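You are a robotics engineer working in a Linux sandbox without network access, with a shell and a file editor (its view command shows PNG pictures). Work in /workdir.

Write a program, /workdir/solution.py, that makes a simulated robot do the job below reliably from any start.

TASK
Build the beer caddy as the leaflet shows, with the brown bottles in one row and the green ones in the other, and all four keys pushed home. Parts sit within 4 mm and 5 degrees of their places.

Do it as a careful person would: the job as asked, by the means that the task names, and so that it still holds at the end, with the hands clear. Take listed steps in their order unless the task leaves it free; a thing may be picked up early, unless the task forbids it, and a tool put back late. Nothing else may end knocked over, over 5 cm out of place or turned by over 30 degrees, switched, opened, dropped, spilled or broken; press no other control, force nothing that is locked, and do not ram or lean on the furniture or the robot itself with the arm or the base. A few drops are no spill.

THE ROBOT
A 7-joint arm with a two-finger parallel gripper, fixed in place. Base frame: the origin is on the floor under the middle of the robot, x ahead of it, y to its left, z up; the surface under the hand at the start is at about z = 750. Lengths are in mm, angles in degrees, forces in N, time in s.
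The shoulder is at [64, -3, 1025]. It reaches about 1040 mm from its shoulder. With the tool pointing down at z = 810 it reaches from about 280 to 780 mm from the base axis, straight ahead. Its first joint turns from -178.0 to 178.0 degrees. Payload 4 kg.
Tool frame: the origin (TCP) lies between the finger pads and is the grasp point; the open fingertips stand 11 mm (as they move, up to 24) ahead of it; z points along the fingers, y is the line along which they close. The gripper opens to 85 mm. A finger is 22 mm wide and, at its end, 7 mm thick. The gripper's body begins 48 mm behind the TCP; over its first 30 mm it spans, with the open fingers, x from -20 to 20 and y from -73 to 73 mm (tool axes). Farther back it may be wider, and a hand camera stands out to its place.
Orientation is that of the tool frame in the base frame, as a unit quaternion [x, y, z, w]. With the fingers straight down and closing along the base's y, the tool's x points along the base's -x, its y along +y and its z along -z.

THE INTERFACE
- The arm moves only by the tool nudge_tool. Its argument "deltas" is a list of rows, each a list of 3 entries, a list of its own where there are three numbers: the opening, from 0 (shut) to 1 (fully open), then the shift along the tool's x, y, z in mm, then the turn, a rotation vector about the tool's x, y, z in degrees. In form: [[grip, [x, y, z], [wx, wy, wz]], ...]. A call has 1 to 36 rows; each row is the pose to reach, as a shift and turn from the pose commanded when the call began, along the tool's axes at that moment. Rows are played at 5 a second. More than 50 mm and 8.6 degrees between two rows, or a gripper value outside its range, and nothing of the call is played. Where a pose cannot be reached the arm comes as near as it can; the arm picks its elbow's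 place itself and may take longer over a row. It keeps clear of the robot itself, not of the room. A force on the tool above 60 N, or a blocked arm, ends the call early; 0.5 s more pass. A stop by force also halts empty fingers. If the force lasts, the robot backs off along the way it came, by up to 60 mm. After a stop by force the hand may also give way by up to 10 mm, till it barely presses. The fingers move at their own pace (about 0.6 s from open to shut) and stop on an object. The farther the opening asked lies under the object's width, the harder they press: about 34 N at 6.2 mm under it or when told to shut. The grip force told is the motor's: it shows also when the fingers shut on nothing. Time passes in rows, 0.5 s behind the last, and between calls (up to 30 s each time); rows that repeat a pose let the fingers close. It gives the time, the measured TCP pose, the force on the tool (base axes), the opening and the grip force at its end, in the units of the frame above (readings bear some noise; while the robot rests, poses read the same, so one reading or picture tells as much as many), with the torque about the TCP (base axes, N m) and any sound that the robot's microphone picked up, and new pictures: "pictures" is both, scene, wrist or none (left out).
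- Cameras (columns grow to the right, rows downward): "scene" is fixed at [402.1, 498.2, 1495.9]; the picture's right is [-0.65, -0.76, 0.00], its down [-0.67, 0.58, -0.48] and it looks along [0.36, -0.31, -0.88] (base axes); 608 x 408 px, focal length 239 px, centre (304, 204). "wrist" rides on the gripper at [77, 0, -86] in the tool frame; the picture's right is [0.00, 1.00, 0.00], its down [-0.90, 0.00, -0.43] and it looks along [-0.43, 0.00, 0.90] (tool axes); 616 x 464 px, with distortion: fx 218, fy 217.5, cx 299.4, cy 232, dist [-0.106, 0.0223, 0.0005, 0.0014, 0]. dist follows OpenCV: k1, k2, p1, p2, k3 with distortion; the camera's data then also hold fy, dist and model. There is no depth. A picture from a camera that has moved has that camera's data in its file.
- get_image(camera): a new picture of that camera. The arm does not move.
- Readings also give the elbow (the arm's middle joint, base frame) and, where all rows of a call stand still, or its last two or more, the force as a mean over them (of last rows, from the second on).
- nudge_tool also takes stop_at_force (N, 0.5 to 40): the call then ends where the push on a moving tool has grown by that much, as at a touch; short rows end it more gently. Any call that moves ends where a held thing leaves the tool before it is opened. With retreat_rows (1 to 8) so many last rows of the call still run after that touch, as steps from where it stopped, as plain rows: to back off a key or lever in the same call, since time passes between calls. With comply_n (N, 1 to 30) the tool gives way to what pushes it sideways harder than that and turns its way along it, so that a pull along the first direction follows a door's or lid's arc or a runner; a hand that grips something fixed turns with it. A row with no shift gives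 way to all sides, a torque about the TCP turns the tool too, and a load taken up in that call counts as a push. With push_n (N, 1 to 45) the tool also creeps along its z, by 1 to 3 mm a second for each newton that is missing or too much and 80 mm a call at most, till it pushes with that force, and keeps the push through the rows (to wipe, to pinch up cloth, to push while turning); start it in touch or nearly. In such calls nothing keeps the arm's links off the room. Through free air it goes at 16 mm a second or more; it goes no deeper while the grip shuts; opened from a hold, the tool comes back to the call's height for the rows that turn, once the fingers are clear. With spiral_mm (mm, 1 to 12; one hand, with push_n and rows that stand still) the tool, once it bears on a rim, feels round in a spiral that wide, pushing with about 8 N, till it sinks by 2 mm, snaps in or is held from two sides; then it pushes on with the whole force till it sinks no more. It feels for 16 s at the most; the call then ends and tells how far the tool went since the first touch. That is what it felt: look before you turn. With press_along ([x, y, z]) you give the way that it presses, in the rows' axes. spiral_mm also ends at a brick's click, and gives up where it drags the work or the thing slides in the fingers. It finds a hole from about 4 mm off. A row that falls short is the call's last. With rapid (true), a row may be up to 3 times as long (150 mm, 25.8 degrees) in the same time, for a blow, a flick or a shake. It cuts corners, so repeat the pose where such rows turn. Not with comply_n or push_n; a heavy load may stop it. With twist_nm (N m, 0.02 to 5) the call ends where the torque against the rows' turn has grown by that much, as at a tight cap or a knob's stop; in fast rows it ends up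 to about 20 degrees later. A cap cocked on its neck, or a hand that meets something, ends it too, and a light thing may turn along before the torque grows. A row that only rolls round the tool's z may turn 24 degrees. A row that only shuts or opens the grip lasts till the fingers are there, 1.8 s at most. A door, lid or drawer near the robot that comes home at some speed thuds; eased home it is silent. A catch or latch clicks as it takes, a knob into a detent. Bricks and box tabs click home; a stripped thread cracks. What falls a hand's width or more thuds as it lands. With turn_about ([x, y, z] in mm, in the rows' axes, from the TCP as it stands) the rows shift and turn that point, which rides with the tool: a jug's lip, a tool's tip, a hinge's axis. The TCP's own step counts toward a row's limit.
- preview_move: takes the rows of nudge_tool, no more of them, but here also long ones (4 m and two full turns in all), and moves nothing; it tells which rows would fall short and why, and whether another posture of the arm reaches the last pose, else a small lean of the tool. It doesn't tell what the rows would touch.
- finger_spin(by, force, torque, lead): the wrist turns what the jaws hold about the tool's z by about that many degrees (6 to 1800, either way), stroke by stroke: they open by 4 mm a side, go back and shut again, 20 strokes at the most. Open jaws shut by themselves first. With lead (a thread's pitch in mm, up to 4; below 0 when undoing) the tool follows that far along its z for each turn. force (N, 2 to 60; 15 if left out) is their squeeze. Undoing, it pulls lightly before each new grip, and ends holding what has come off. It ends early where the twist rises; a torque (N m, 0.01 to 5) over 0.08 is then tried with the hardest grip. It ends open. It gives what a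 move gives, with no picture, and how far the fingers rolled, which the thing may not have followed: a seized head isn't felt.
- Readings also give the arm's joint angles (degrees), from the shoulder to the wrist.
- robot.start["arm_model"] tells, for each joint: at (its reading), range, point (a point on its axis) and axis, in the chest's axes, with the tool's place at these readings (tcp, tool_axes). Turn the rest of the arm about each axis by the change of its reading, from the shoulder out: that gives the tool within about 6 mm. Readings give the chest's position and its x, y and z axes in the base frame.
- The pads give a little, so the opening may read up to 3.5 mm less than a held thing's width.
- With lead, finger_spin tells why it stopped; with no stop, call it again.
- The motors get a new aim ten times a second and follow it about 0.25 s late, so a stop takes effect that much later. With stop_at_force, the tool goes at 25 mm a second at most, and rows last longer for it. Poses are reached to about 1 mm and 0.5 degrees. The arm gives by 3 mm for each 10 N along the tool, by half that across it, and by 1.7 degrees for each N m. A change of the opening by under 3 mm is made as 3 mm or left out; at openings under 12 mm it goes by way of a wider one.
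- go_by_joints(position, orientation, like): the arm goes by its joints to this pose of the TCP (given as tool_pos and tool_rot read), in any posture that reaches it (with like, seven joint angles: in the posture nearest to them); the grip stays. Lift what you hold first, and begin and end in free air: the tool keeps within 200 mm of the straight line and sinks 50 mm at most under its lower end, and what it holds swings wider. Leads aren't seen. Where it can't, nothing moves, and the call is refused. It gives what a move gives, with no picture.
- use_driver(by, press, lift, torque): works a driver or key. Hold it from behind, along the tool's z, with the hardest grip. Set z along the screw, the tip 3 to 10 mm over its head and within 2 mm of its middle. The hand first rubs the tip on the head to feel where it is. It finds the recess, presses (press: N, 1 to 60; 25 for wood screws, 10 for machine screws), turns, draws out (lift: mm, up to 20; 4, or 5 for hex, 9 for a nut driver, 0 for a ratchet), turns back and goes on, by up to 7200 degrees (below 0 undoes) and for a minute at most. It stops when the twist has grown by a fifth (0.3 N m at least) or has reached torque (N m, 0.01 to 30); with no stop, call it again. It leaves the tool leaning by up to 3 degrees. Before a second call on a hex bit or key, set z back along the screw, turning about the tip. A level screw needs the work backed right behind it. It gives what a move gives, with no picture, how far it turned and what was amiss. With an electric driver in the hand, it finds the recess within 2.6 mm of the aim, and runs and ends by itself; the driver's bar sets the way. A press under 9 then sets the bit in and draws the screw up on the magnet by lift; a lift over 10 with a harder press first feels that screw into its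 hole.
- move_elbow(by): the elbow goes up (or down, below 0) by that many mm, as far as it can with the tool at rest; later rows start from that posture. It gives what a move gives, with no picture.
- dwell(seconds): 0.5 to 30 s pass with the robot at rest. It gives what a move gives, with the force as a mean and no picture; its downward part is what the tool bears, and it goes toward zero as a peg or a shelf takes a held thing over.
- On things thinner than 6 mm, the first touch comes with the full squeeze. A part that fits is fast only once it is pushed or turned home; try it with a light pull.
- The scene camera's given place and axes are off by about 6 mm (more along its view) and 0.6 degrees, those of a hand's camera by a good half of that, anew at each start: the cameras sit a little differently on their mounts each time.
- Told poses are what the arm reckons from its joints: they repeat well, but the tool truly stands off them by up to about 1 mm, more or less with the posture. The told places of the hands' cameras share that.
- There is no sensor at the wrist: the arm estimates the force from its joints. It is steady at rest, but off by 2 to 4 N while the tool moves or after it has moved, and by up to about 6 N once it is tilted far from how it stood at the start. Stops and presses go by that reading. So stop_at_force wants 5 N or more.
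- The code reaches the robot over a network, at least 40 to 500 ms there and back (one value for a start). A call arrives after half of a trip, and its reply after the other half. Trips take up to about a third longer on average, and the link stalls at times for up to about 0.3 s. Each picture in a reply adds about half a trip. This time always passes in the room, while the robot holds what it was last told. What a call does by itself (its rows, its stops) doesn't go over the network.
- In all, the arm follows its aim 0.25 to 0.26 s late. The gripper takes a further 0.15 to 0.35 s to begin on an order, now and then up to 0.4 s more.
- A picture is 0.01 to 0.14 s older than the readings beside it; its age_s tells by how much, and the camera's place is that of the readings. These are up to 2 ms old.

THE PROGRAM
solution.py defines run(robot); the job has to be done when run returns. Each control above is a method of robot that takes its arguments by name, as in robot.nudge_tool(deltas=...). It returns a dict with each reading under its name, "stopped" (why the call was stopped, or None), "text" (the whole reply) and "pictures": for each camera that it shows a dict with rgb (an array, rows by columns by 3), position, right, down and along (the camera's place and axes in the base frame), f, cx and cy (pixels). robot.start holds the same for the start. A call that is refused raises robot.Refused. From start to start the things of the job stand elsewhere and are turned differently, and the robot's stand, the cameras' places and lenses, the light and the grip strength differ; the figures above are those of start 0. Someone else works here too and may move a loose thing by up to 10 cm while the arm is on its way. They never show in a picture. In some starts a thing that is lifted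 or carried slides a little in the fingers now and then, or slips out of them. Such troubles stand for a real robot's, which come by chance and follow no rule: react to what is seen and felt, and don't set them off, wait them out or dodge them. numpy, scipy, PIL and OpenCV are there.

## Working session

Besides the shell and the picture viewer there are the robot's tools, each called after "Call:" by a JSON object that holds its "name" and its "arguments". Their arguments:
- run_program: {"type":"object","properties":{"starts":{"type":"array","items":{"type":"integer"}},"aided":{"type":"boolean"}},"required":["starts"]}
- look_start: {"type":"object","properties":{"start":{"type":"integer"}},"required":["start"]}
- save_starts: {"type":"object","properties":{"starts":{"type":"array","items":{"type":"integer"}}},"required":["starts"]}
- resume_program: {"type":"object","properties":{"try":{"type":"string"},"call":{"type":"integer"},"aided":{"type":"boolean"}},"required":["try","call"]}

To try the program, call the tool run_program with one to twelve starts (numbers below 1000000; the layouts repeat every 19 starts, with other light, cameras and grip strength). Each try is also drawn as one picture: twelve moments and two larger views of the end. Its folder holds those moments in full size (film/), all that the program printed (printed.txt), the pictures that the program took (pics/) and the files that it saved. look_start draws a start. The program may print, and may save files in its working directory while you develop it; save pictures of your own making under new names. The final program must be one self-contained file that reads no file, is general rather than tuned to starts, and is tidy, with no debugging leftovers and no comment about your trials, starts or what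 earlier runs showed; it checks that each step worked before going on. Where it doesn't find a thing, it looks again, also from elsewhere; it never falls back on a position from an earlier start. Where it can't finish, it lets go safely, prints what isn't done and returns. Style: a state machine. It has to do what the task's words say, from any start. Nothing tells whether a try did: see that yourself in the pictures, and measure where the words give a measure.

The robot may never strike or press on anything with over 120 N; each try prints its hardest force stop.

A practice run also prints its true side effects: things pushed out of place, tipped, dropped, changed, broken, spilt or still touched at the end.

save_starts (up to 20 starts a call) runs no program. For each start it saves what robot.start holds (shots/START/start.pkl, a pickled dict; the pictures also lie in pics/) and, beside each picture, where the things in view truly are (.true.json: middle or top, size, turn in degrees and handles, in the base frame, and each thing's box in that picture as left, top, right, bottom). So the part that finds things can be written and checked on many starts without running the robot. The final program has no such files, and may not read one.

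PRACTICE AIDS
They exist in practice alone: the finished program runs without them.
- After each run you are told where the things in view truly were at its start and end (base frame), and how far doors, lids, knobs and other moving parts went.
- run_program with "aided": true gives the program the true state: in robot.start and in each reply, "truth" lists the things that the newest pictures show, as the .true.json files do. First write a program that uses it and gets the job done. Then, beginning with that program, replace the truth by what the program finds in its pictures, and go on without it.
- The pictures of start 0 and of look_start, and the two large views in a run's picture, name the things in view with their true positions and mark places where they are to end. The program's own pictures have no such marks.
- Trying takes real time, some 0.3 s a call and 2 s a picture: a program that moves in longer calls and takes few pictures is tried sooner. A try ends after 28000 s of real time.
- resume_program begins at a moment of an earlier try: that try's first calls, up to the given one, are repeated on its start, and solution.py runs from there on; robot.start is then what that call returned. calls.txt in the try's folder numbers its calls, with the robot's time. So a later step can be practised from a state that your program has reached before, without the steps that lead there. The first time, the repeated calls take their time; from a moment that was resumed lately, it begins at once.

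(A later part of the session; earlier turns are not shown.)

View /workdir/v/m0.png

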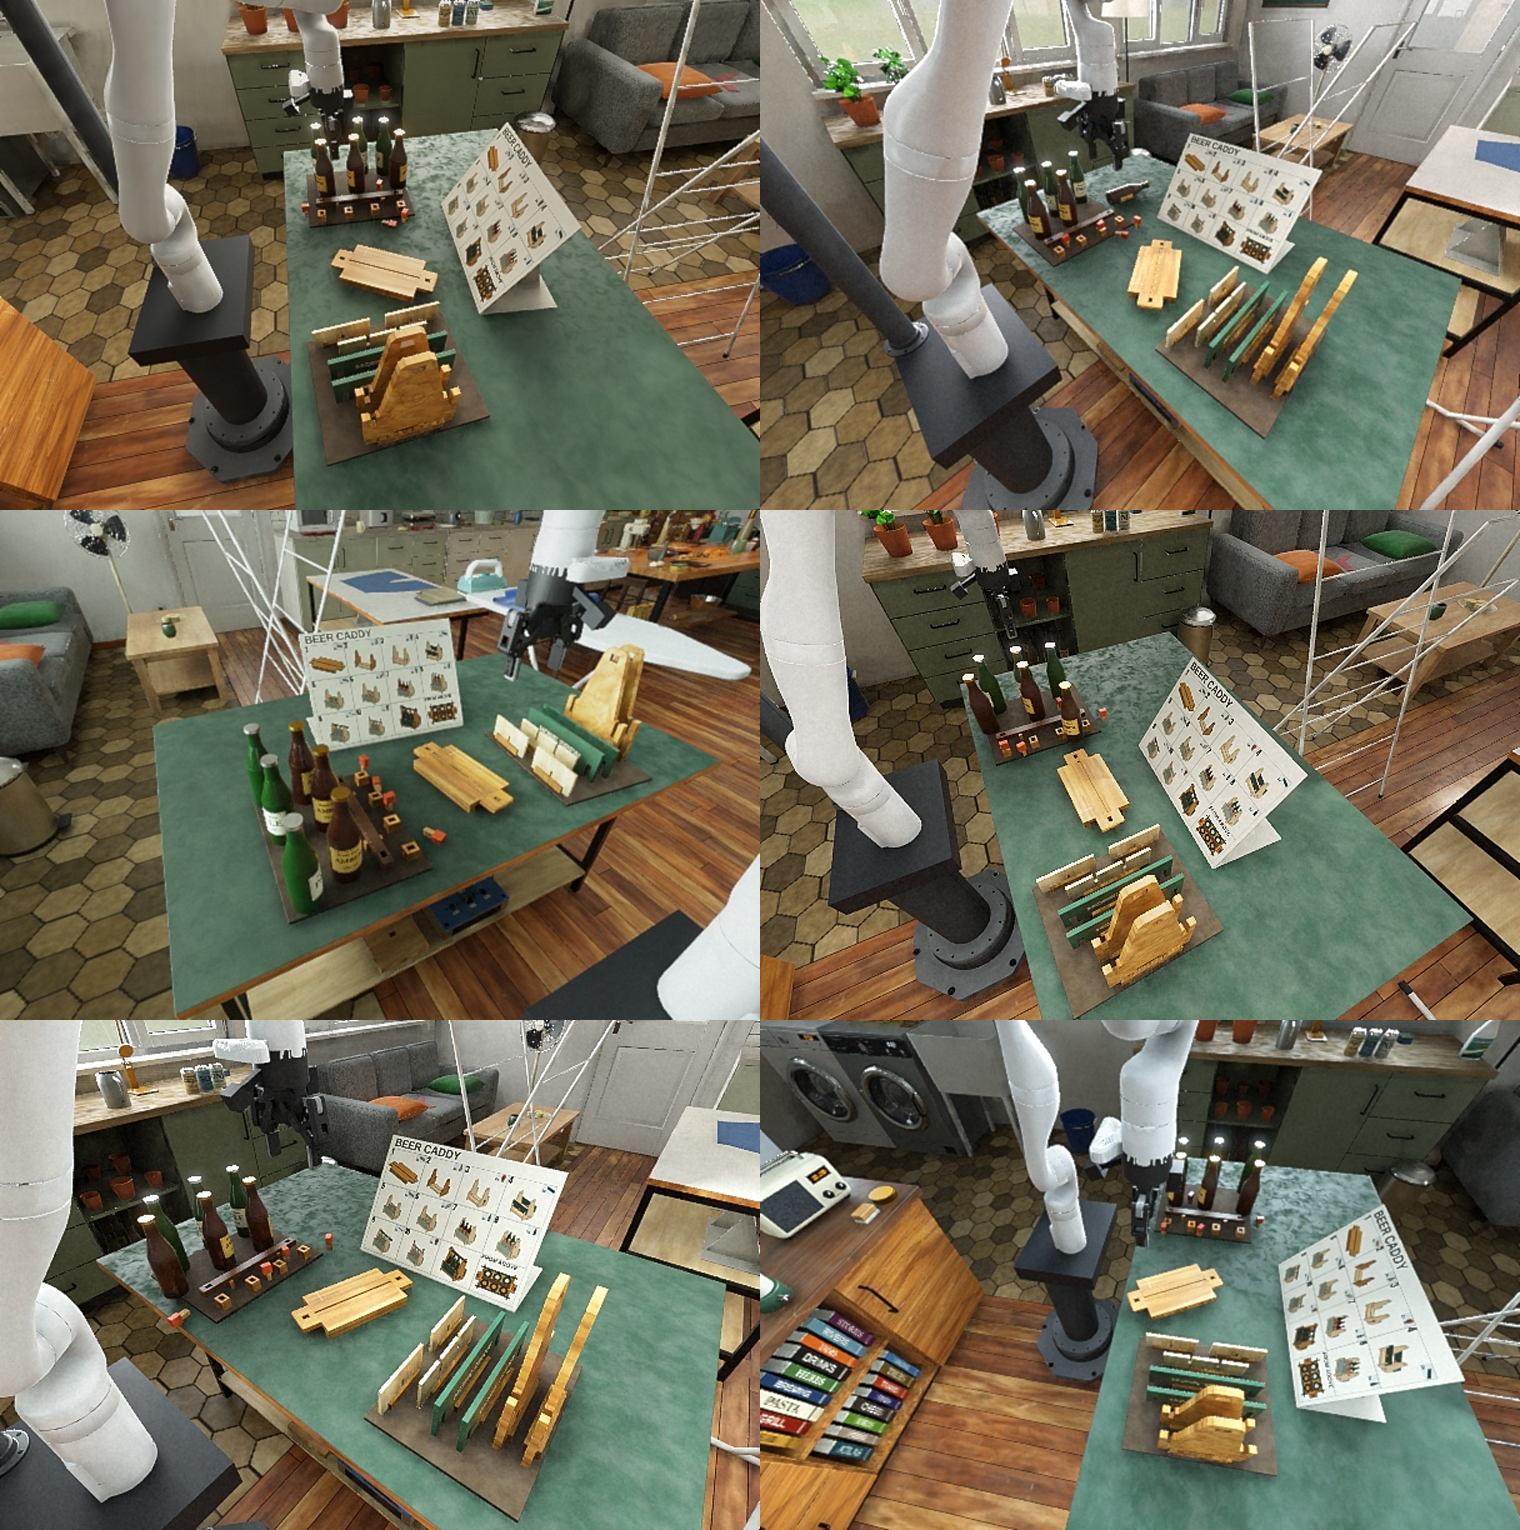

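```bash
cd /workdir; python3 -c "
import json,pickle
for i in range(19):
    T=json.load(open(f'shots/{i}/pics/000_scene.true.json'))['things']+json.load(open(f'shots/{i}/pics/000_wrist.true.json'))['things']
    seen=set(); out={}
    for t in T:
        k=(t['name'],tuple(t['centre']))
        if k in seen: continue
        seen.add(k); out.setdefault(t['name'],[]).append('(%d,%d,%d|%d,t%d)'%(*t['centre'],t['yaw'],t['tilt']))
    print('START',i)
    for n in out:
        if n in('caddy side','short divider'): continue
        print('   ',n,' '.join(out[n]))
"
```

```text
START 0
    caddy floor (512,131,763|25,t0)
    caddy end (528,-338,892|-95,t0) (532,-294,892|-95,t0)
    long divider (544,-162,790|-5,t0)
    caddy handle (528,377,778|1,t0)
    wedge key (545,341,780|67,t0) (439,284,772|-126,t0) (448,329,780|47,t0) (717,402,772|-33,t0)
    amber ale bottle (447,447,853|-144,t0) (527,446,853|-89,t0) (632,448,853|-89,t0)
START 1
    caddy floor (518,-25,763|-30,t0)
    caddy end (488,-414,892|-85,t0) (484,-370,892|-85,t0)
    long divider (473,-239,790|5,t0)
    caddy handle (502,276,778|-1,t0)
    wedge key (573,316,780|153,t0) (335,255,772|88,t0) (572,163,757|-53,t90) (621,170,772|-37,t0)
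    amber ale bottle (407,338,853|-73,t0) (503,345,853|-91,t0) (639,344,853|72,t0)
START 2
    caddy floor (513,-92,763|36,t0)
    caddy end (506,-487,892|-88,t0) (504,-443,892|-88,t0)
    long divider (499,-311,790|2,t0)
    caddy handle (480,221,778|0,t0)
    wedge key (564,116,761|20,t90) (398,186,780|94,t0) (520,167,782|-90,t0) (637,116,772|5,t0)
    amber ale bottle (375,290,853|-90,t0) (480,290,853|-90,t0) (762,296,777|84,t90)
START 3
    caddy floor (611,6,763|-172,t0)
    caddy end (563,-405,892|-96,t0) (567,-361,892|-96,t0)
    long divider (580,-230,790|-6,t0)
    caddy handle (580,279,778|-2,t0)
    wedge key (588,206,780|-179,t0) (483,160,757|117,t90) (659,200,769|72,t90) (732,197,780|-82,t0)
    amber ale bottle (478,352,853|-92,t0) (604,338,853|-96,t0) (704,352,853|-39,t0)
START 4
    caddy floor (527,-99,763|92,t0)
    caddy end (481,-526,892|-88,t0) (480,-482,892|-88,t0)
    long divider (476,-350,790|2,t0)
    caddy handle (473,183,778|0,t0)
    wedge key (353,129,782|-90,t0) (550,248,780|-172,t0) (395,103,780|107,t0) (659,149,772|-94,t0)
    amber ale bottle (328,256,853|160,t0) (473,252,853|-90,t0) (551,110,853|-54,t0)
START 5
    caddy floor (541,-53,763|-20,t0)
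    caddy end (498,-483,892|-89,t0) (498,-439,892|-89,t0)
    long divider (496,-307,790|1,t0)
    caddy handle (480,221,778|0,t0)
    wedge key (556,184,780|160,t0) (481,164,780|73,t0) (281,210,761|100,t90) (669,144,772|124,t0)
    amber ale bottle (324,297,853|171,t0) (455,300,853|56,t0) (566,286,853|95,t0)
START 6
    caddy floor (416,-146,763|29,t0)
    caddy end (506,-536,892|-89,t0) (505,-492,892|-89,t0)
    long divider (502,-360,790|1,t0)
    caddy handle (480,171,778|0,t0)
    wedge key (351,84,772|0,t0) (426,247,780|154,t0) (469,91,780|-31,t0) (662,175,772|98,t0)
    amber ale bottle (375,240,853|-90,t0) (480,240,853|-90,t0) (615,239,853|176,t0)
START 7
    caddy floor (591,-41,763|17,t0)
    caddy end (517,-470,892|-91,t0) (518,-426,892|-91,t0)
    long divider (521,-294,790|-1,t0)
    caddy handle (530,221,778|0,t0)
    wedge key (361,299,772|-136,t0) (373,107,757|77,t90) (605,131,762|57,t92) (708,169,772|-81,t0)
    amber ale bottle (425,290,853|-90,t0) (450,156,853|-142,t0) (635,290,853|-90,t0)
START 8
    caddy floor (537,-16,763|177,t0)
    caddy end (489,-462,892|-95,t0) (493,-418,892|-95,t0)
    long divider (506,-287,790|-5,t0)
    caddy handle (480,221,778|0,t0)
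    wedge key (598,132,762|-90,t96) (564,158,769|-74,t90) (281,128,757|22,t90) (649,117,772|-50,t0)
    amber ale bottle (336,297,853|-79,t0) (489,302,853|103,t0) (585,290,853|-90,t0)
START 9
    caddy floor (519,65,763|152,t0)
    caddy end (496,-386,892|-89,t0) (495,-342,892|-89,t0)
    long divider (492,-210,790|1,t0)
    caddy handle (479,315,778|0,t0)
    wedge key (517,239,782|-139,t2) (554,247,780|1,t0) (652,394,772|-54,t0) (690,316,772|49,t0)
    amber ale bottle (351,395,853|100,t0) (461,392,853|-154,t0) (585,383,853|-90,t0)
START 10
    caddy floor (372,-136,763|3,t0)
    caddy end (408,-520,892|-103,t0) (418,-477,892|-103,t0)
    long divider (447,-348,790|-13,t0)
    caddy handle (430,171,778|0,t0)
    wedge key (429,97,780|158,t0) (257,244,772|3,t0) (507,129,780|129,t0) (628,131,772|-153,t0)
    amber ale bottle (325,240,853|-90,t0) (430,240,853|-90,t0) (555,235,853|-94,t0)
START 11
    caddy floor (490,-80,763|5,t0)
    caddy end (501,-520,892|-87,t0) (499,-476,892|-87,t0)
    long divider (492,-344,790|3,t0)
    caddy handle (480,171,778|0,t0)
    wedge key (280,254,757|-20,t90) (440,117,782|-90,t0) (313,158,772|91,t0) (668,184,772|-152,t0)
    amber ale bottle (560,99,853|47,t0) (464,239,853|127,t0) (585,240,853|-90,t0)
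START 12
    caddy floor (575,-36,763|1,t0)
    caddy end (515,-487,892|-90,t0) (515,-443,892|-90,t0)
    long divider (515,-311,790|0,t0)
    caddy handle (512,226,778|-5,t0)
    wedge key (505,173,780|-122,t0) (417,114,757|44,t90) (604,179,780|-62,t0) (747,141,772|140,t0)
    amber ale bottle (397,299,853|28,t0) (517,295,853|-95,t0) (634,281,853|-35,t0)
START 13
    caddy floor (552,48,763|15,t0)
    caddy end (544,-333,892|-85,t0) (540,-289,892|-85,t0)
    long divider (529,-158,790|5,t0)
    caddy handle (527,359,778|-5,t0)
    wedge key (498,293,782|-128,t2) (360,441,772|-80,t0) (352,316,763|-9,t105) (747,288,772|-14,t0)
    amber ale bottle (418,453,853|-15,t0) (532,428,853|-95,t0) (622,430,853|126,t0)
START 14
    caddy floor (548,17,763|92,t0)
    caddy end (566,-422,892|-85,t0) (562,-378,892|-85,t0)
    long divider (552,-247,790|5,t0)
    caddy handle (530,271,778|0,t0)
    wedge key (400,175,762|6,t93) (451,200,780|-137,t0) (532,208,780|-170,t0) (717,221,757|-22,t90)
    amber ale bottle (385,355,853|81,t0) (530,340,853|-90,t0) (635,340,853|-90,t0)
START 15
    caddy floor (473,92,763|165,t0)
    caddy end (480,-380,892|-90,t0) (480,-336,892|-90,t0)
    long divider (480,-204,790|0,t0)
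    caddy handle (465,330,778|-3,t0)
    wedge key (315,204,757|-59,t90) (429,243,772|80,t0) (387,257,780|-26,t0) (644,219,772|54,t0)
    amber ale bottle (375,394,853|-108,t0) (469,399,853|-93,t0) (546,390,853|-157,t0)
START 16
    caddy floor (606,-30,763|24,t0)
    caddy end (611,-452,892|-85,t0) (607,-409,892|-85,t0)
    long divider (596,-277,790|5,t0)
    caddy handle (580,230,778|-3,t0)
    wedge key (392,172,757|17,t90) (535,156,782|117,t2) (584,192,780|172,t0) (722,126,772|90,t0)
    amber ale bottle (478,304,853|-93,t0) (618,285,853|-1,t0) (688,293,853|-93,t0)
START 17
    caddy floor (465,-90,763|-1,t0)
    caddy end (561,-534,892|-85,t0) (557,-491,892|-85,t0)
    long divider (545,-359,790|5,t0)
    caddy handle (535,181,778|1,t0)
    wedge key (417,124,782|-89,t0) (376,252,780|26,t0) (514,102,780|-35,t0) (660,71,772|-169,t0)
    amber ale bottle (429,247,853|-89,t0) (534,250,853|-89,t0) (639,252,853|-89,t0)
START 18
    caddy floor (635,54,763|81,t0)
    caddy end (561,-381,892|-92,t0) (562,-337,892|-92,t0)
    long divider (567,-205,790|-2,t0)
    caddy handle (589,316,778|-4,t0)
    wedge key (592,198,757|-91,t90) (516,195,761|-7,t90) (407,308,772|-171,t0) (791,362,772|24,t0)
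    amber ale bottle (508,377,853|171,t0) (624,381,853|-94,t0) (698,378,853|-94,t0)
```

View /workdir/v/m1.png

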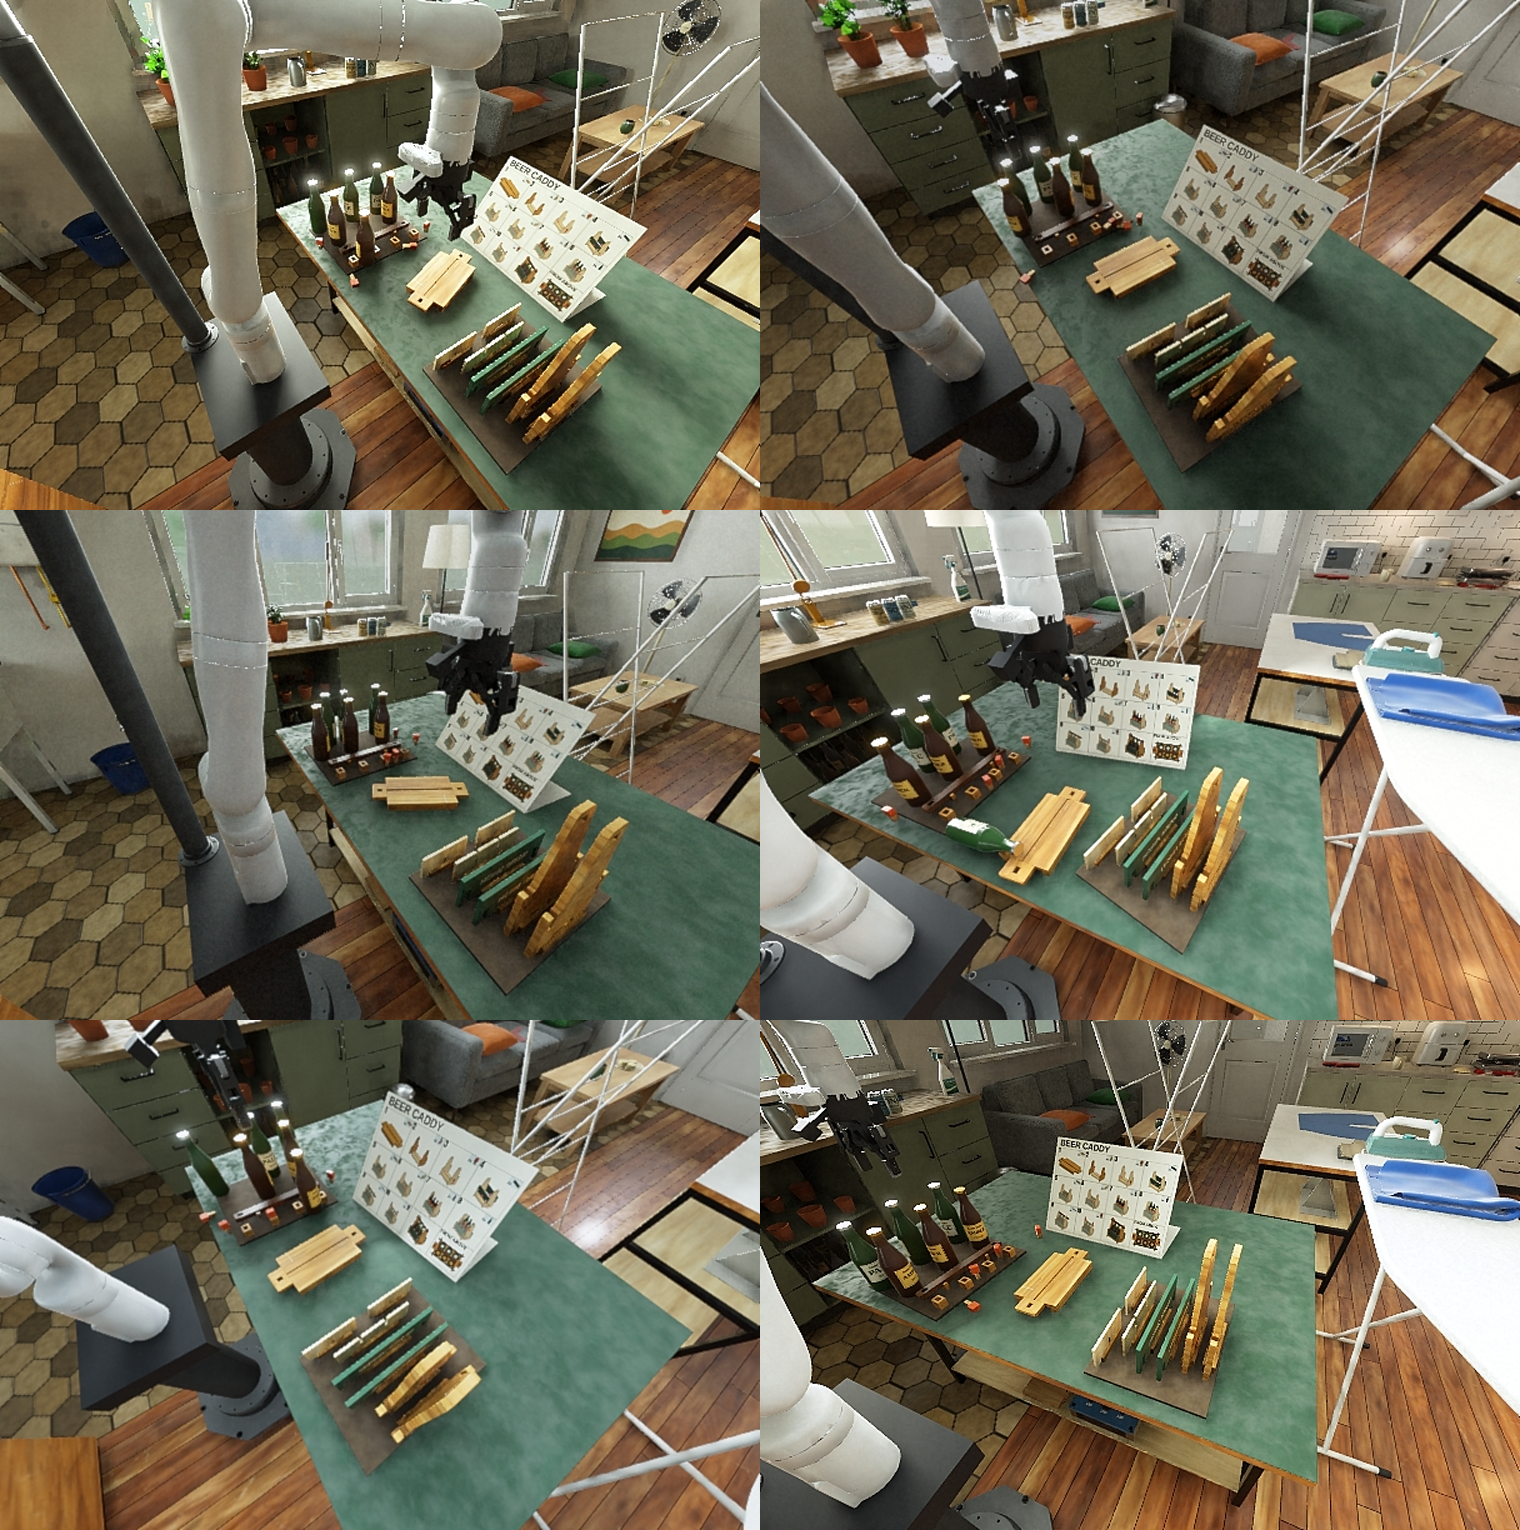

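View /workdir/v/m2.png

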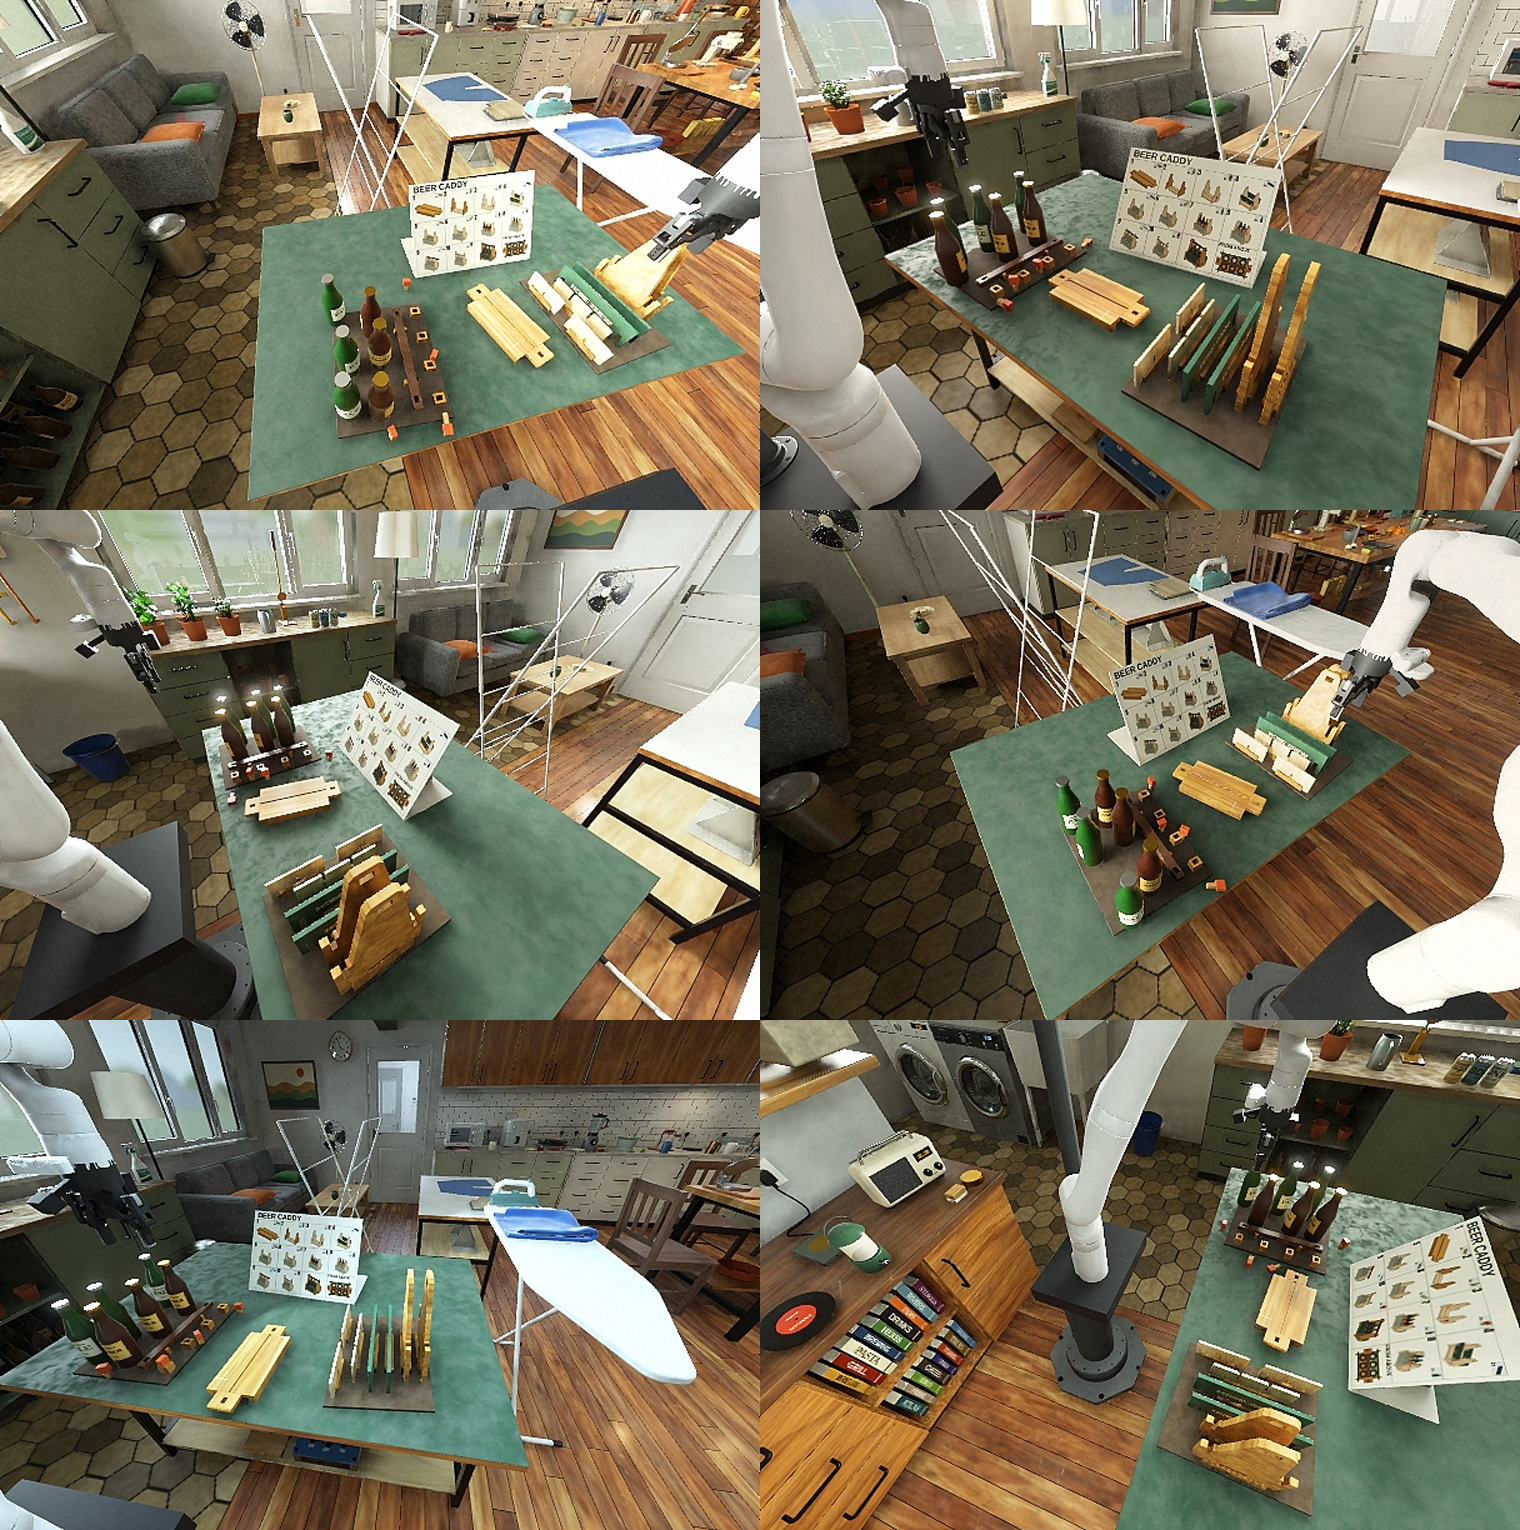

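```bash
cd /workdir; cat > geo.py <<'E'
import numpy as np, cv2, json, pickle
from scipy.spatial.transform import Rotation as Rot
class Cam:
    def __init__(s,d,rgb=None):
        s.p=np.array(d['position'],float); R=np.array([d['right'],d['down'],d['along']],float)
        u,_,vt=np.linalg.svd(R); s.R=u@vt
        s.K=np.array([[d['f'],0,d['cx']],[0,d.get('fy',d['f']),d['cy']],[0,0,1.]]); s.D=np.array(d.get('dist',[0]*5),float)
        s.rgb=d.get('rgb',rgb)
    def proj(s,P):
        P=np.atleast_2d(np.array(P,float)); q=(P-s.p)@s.R.T
        return cv2.projectPoints(q,np.zeros(3),np.zeros(3),s.K,s.D)[0][:,0]
    def ray(s,uv):
        uv=np.atleast_2d(np.array(uv,float))
        n=cv2.undistortPointsIter(uv[:,None],s.K,s.D,None,None,(3,50,1e-9))[:,0]
        return np.c_[n,np.ones(len(n))]@s.R
    def hit(s,uv,z):
        r=s.ray(uv); return s.p+r*((z-s.p[2])/r[:,2])[:,None]
def load(path):
    path=path[:-4] if path.endswith('.png') else path
    return Cam(json.load(open(path+'.json')),cv2.imread(path+'.png')[...,::-1].copy())
E
python3 -c "
from geo import *
c=load('shots/0/pics/000_scene')
print(c.hit([[289.5,192.5],[362,133]],750))
print(c.hit([[190+238/4,40+300/4],[190+612/4,40+62/4]],1000))
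print(c.hit([[190+238/4,40+300/4],[190+612/4,40+62/4]],1030))
"
cat > lib0.py <<'E'
import numpy as np
from scipy.spatial.transform import Rotation as Rot
def down(yaw,pitch=0.0):
    """tool pointing down, heading yaw (deg); pitch>0 swings the fingers towards the heading"""
    return Rot.from_euler('z',yaw,degrees=True)*Rot.from_euler('y',-pitch,degrees=True)*Rot.from_quat([0,1,0,0])
class Arm:
    def __init__(s,robot):
        s.r=robot; s.last=robot.start; s.p=np.array(s.last['tool_pos'],float); s.R=Rot.from_quat(s.last['tool_rot']); s.g=1.0
    def go(s,p=None,R=None,g=None,step=40,astep=8,pics='none',**kw):
        p=s.p if p is None else np.array(p,float); R=s.R if R is None else R; g=s.g if g is None else g
        while True:
            d=s.R.inv().apply(p-s.p); w=(s.R.inv()*R).as_rotvec(degrees=True)
            n=max(1,int(np.ceil(max(np.linalg.norm(d)/step,np.linalg.norm(w)/astep))))
            m=min(n,36)
            rows=[[g,list(d*(i+1)/n),list(w*(i+1)/n)] for i in range(m)]
            s.last=s.r.nudge_tool(deltas=rows,pictures=pics if m==n else 'none',**kw); s.g=g
            if s.last['stopped']:
                print('STOP',s.last['text']); s.p=np.array(s.last['tool_pos'],float); s.R=Rot.from_quat(s.last['tool_rot']); return s.last
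            s.p=s.p+s.R.apply(d*m/n); s.R=s.R*Rot.from_rotvec(w*m/n,degrees=True)
            if m==n: 
                print('at',np.round(s.p,1),'err',np.round(np.array(s.last['tool_pos'])-s.p,1),np.round((Rot.from_quat(s.last['tool_rot'])*s.R.inv()).as_rotvec(degrees=True),1),'t',s.last['time'],'F',s.last['ft_force'],s.last['joint angles'],'w',s.last['gripper_width'])
                return s.last
E
cat > e1.py <<'E'
def run(robot):
    a=Arm(robot)
    r=a.go([450,131,1050],down(0,0),pics='both'); print(r['text']); print(r.keys())
    a.go([600,60,1000],down(0,45),pics='wrist')
    a.go([700,60,950],down(0,45),pics='wrist')
    a.go([720,150,960],down(0,45),pics='wrist')
    a.go([720,-30,960],down(0,45),pics='wrist')
    a.go([720,150,860],down(0,45),pics='wrist')
    a.go([720,-0,860],down(0,45),pics='wrist')
    a.go([600,60,1000],down(0,0),pics='none')
    a.go([540,131,850],down(25,0),pics='wrist')
    a.go([520,-20,900],down(-90,40),pics='wrist')
    a.go([520,-150,1100],down(-90,20),pics='wrist')
E
cat lib0.py e1.py > solution.py
```

```text
[[ 778.34432126  242.61801826  750.        ]
 [ 805.55019696 -175.00803766  750.        ]]
[[ 936.86299679  248.5738796  1000.        ]
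 [ 968.72745133 -175.22378094 1000.        ]]
[[ 904.5119383   263.6752783  1030.        ]
 [ 934.44871865 -134.48429026 1030.        ]]
```

```bash
cd /workdir; cat > e1.py <<'E'
def run(robot):
    a=Arm(robot)
    r=a.go([450,131,1050],down(0,0),pics='both'); print(r['text']); print(r.keys())
    yaw=3.7; Z=Rot.from_euler('z',yaw,degrees=True)
    o=np.array([792,34,750.]); up=Z.apply([0.55,0,0.835]); n=Z.apply([-0.835,0,0.55]); left=Z.apply([0,1,0])
    R=down(yaw,32)
    for (u,v,d) in [(0,150,260),(110,190,175),(0,190,175),(-110,190,175),(-110,70,175),(0,70,175),(110,70,175)]:
        cam=o+left*u+up*v+n*d
        a.go(cam-R.apply([77,0,-86]),R,pics='wrist')
    a.go([600,60,1000],down(0,0),pics='none')
    a.go([540,131,850],down(25,0),pics='wrist')
    a.go([520,-20,900],down(-90,40),pics='wrist')
    a.go([520,-150,1100],down(-90,20),pics='wrist')
E
cat lib0.py e1.py > solution.py
```

```text
(no output)
```

Call:
{"name": "run_program", "arguments": {"starts": [0], "aided": true}}

```text
start 0: the program ran to its end; ended at 25 s after 12 calls; force stops 0; side effects: none; picture: runs/002_start0/film.png
truly, at the start (base frame, mm): caddy floor middle [512.0, 131.0, 763.0], turned 25.0 degrees; caddy end middle [528.0, -338.0, 892.0], turned -95.0 degrees; caddy side middle [536.0, -250.0, 798.0], turned -5.0 degrees; short divider middle [468.0, -111.0, 788.0], turned -95.0 degrees; caddy end middle [532.0, -294.0, 892.0], turned -95.0 degrees; caddy side middle [540.0, -206.0, 798.0], turned -5.0 degrees; short divider middle [627.0, -125.0, 788.0], turned -95.0 degrees; long divider middle [544.0, -162.0, 790.0], turned -5.0 degrees; caddy handle middle [528.0, 377.0, 778.0], turned 1.0 degrees; wedge key middle [545.0, 341.0,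 780.0], turned 67.0 degrees; wedge key middle [439.0, 284.0, 772.0], turned -126.0 degrees; wedge key middle [448.0, 329.0, 780.0], turned 47.0 degrees; wedge key middle [717.0, 402.0, 772.0], turned -33.0 degrees; amber ale bottle middle [447.0, 447.0, 853.0], turned -144.0 degrees; amber ale bottle middle [527.0, 446.0, 853.0], turned -89.0 degrees; amber ale bottle middle [632.0, 448.0, 853.0], turned -89.0 degrees
truly, at the end (base frame, mm): caddy floor middle [512.0, 131.0, 763.0], turned 25.0 degrees; caddy end middle [528.0, -338.0, 892.0], turned -95.0 degrees; caddy side middle [536.0, -250.0, 798.0], turned -5.0 degrees; short divider middle [468.0, -111.0, 788.0], turned -95.0 degrees; caddy end middle [532.0, -294.0, 892.0], turned -95.0 degrees; caddy side middle [540.0, -206.0, 798.0], turned -5.0 degrees; short divider middle [627.0, -125.0, 788.0], turned -95.0 degrees; long divider middle [544.0, -162.0, 790.0], turned -5.0 degrees; caddy handle middle [528.0, 377.0, 778.0], turned 1.0 degrees; wedge key middle [545.0, 341.0, 780.0], turned 67.0 degrees; wedge key middle [439.0, 284.0, 772.0], turned -126.0 degrees; wedge key middle [448.0, 329.0, 780.0], turned 47.0 degrees; wedge key middle [717.0, 402.0, 772.0], turned -33.0 degrees; amber ale bottle middle [447.0, 447.0, 853.0], turned -144.0 degrees; amber ale bottle middle [527.0, 446.0, 853.0], turned -89.0 degrees; amber ale bottle middle [632.0, 448.0, 853.0], turned -89.0 degrees
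at [ 450.  131. 1050.] err [-0.5  0.  -0.1] [0. 0. 0.] t 2.7 F [-1.9, 0.8, 2.6] [23.6, 14.4, 6.8, 89.1, -1.7, 76.7, 163.4] w 85.2
time: 2.7
tool_pos: [449.5, 131.0, 1049.9]
tool_rot: [0.0, 1.0, 0.0, 0.0]
ft_force: [-1.9, 0.8, 2.6]
ft_torque: [0.07, -0.31, 0.01]
gripper_width: 85.2
finger_force: 0.1
joint angles: [23.6, 14.4, 6.8, 89.1, -1.7, 76.7, 163.4]
elbow: [159.1, 36.9, 1432.0]
joints allow a turn about the tool's z of: [360.0, -10.0]
chest position: [0.2, 0.1, 1024.8]
chest axes: [[1.0, 0.0, 0.0], [0.0, 1.0, 0.0], [0.0, 0.0, 1.0]]
dict_keys(['stopped', 'text', 'time', 'tool_pos', 'tool_rot', 'ft_force', 'ft_torque', 'gripper_width', 'finger_force', 'joint angles', 'elbow', "joints allow a turn about the tool's z of", 'chest position', 'chest axes', 'truth', 'pictures'])
at [768.3  32.5 986.1] err [-0.3  0.3  0.3] [-0.1  0.1  0.2] t 5.3 F [-3.2, -1.5, -0.1] [-10.2, 39.0, -22.9, 73.6, 22.8, 39.1, 166.1] w 85.2
at [854.  148.2 972.8] err [-0.8 -0.3  0.3] [-0.2  0.1 -0.1] t 6.8 F [-2.7, -1.9, 0.9] [5.9, 54.0, -19.1, 45.1, 26.0, 52.3, 160.2] w 85.2
at [861.1  38.5 972.8] err [-0.1  1.3  0. ] [-0.1  0.1  0.2] t 8.8 F [-4.0, -2.1, 0.9] [-5.7, 53.3, -23.3, 47.7, 24.0, 50.1, 170.1] w 85.2
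at [868.2 -71.3 972.8] err [-0.   0.1  0.4] [-0.   0.1  0.1] t 10.2 F [-1.9, -3.2, -0.6] [-19.8, 58.7, -42.4, 42.7, 37.5, 55.4, 175.7] w 85.2
at [802.3 -75.6 872.6] err [1.  0.2 0.1] [-0.   0.1  0.1] t 12.2 F [-1.4, -0.7, 1.3] [-27.5, 56.0, -40.4, 71.4, 46.9, 34.1, 161.6] w 85.2
at [795.2  34.2 872.6] err [-0.2 -1.1 -0.4] [-0.   0.1  0.1] t 14.2 F [-1.7, -1.5, 0.9] [-14.9, 52.5, -33.9, 75.2, 49.6, 32.1, 147.0] w 85.2
at [788.1 144.  872.6] err [-0.5 -0.1 -0.7] [-0.   0.1  0.1] t 15.6 F [-3.2, -1.6, 0.4] [-1.3, 52.2, -29.0, 73.3, 51.3, 34.5, 135.4] w 85.2
at [ 600.   60. 1000.] err [ 0.1 -0.7  0.2] [ 0.2 -0.2  0. ] t 17.6 F [0.0, 1.1, 0.4] [-15.2, 40.4, -43.7, 66.9, 26.8, 82.1, 155.3] w 85.2
at [540. 131. 850.] err [-0.9 -1.  -1.2] [-0.2 -0.   0.2] t 19.2 F [-0.3, -0.3, 1.3] [-11.1, 46.1, -45.3, 91.4, 37.2, 58.4, 159.7] w 85.2
at [520. -20. 900.] err [-0.5 -0.4  0. ] [-0.2 -0.1 -0.2] t 22.9 F [-2.8, -2.8, 0.9] [19.9, 39.0, -2.0, 94.2, 41.1, 70.0, 45.6] w 85.2
at [ 520. -150. 1100.] err [ 0.2 -0.9  0.8] [-0.2  0.   0.1] t 24.9 F [-1.6, -1.2, -0.4] [-9.0, 20.9, -5.2, 74.1, 22.1, 83.9, 92.1] w 85.2
```

```bash
cd /workdir; ls -R runs/002_start0; cat runs/002_start0/calls.txt | cut -c1-200; python3 -c "
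import cv2,glob,numpy as np
f=sorted(glob.glob('runs/002_start0/pics/*wrist.png')); print(f)
"
```

```text
runs/002_start0:
calls.txt
film
film.png
pics
printed.txt
solution.py

runs/002_start0/film:
00_0s.png
01_3s.png
02_3s.png
03_9s.png
04_9s.png
05_14s.png
06_14s.png
07_19s.png
08_19s.png
09_25s.png
10_25s.png
11_25s.png

runs/002_start0/pics:
000_scene.json
000_scene.png
000_wrist.json
000_wrist.png
001_scene.json
001_scene.png
001_wrist.json
001_wrist.png
002_wrist.json
002_wrist.png
003_wrist.json
003_wrist.png
004_wrist.json
004_wrist.png
006_wrist.json
006_wrist.png
007_wrist.json
007_wrist.png
008_wrist.json
008_wrist.png
010_wrist.json
010_wrist.png
012_wrist.json
012_wrist.png
014_wrist.json
014_wrist.png
015_wrist.json
015_wrist.png
1 2.7 s nudge_tool
2 5.3 s nudge_tool
3 6.8 s nudge_tool
4 8.8 s nudge_tool
5 10.2 s nudge_tool
6 12.2 s nudge_tool
7 14.2 s nudge_tool
8 15.6 s nudge_tool
9 17.6 s nudge_tool
10 19.2 s nudge_tool
11 22.9 s nudge_tool
12 24.9 s nudge_tool
['runs/002_start0/pics/000_wrist.png', 'runs/002_start0/pics/001_wrist.png', 'runs/002_start0/pics/002_wrist.png', 'runs/002_start0/pics/003_wrist.png', 'runs/002_start0/pics/004_wrist.png', 'runs/002_start0/pics/006_wrist.png', 'runs/002_start0/pics/007_wrist.png', 'runs/002_start0/pics/008_wrist.png', 'runs/002_start0/pics/010_wrist.png', 'runs/002_start0/pics/012_wrist.png', 'runs/002_start0/pics/014_wrist.png', 'runs/002_start0/pics/015_wrist.png']
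```

View /workdir/runs/002_start0/film.png

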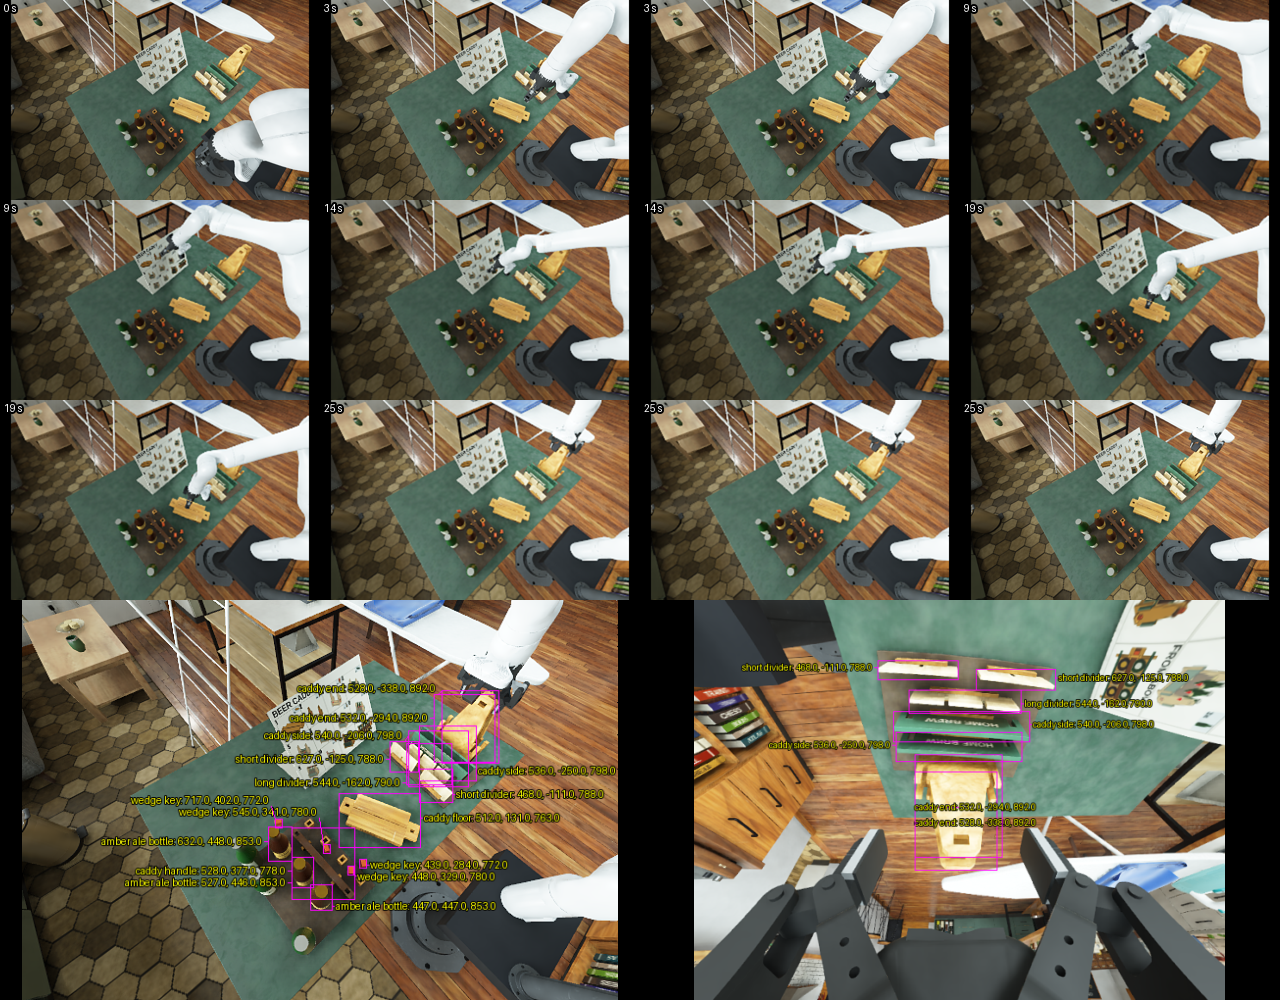

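```bash
cd /workdir; python3 -c "
from geo import *
import glob
for n in ['002','003','004','006','007','008','010']:
    c=load(f'runs/002_start0/pics/{n}_wrist')
    K2=c.K.copy(); K2[:2]*=3; 
    m=cv2.initUndistortRectifyMap(c.K,c.D,None,K2,(616*3,464*3),cv2.CV_32FC1)
    im=cv2.remap(c.rgb[...,::-1],m[0],m[1],cv2.INTER_LANCZOS4)[::-1,::-1]
    cv2.imwrite(f'v/l{n}.png',im[300:,250:1650])
"
```

```text
(no output)
```

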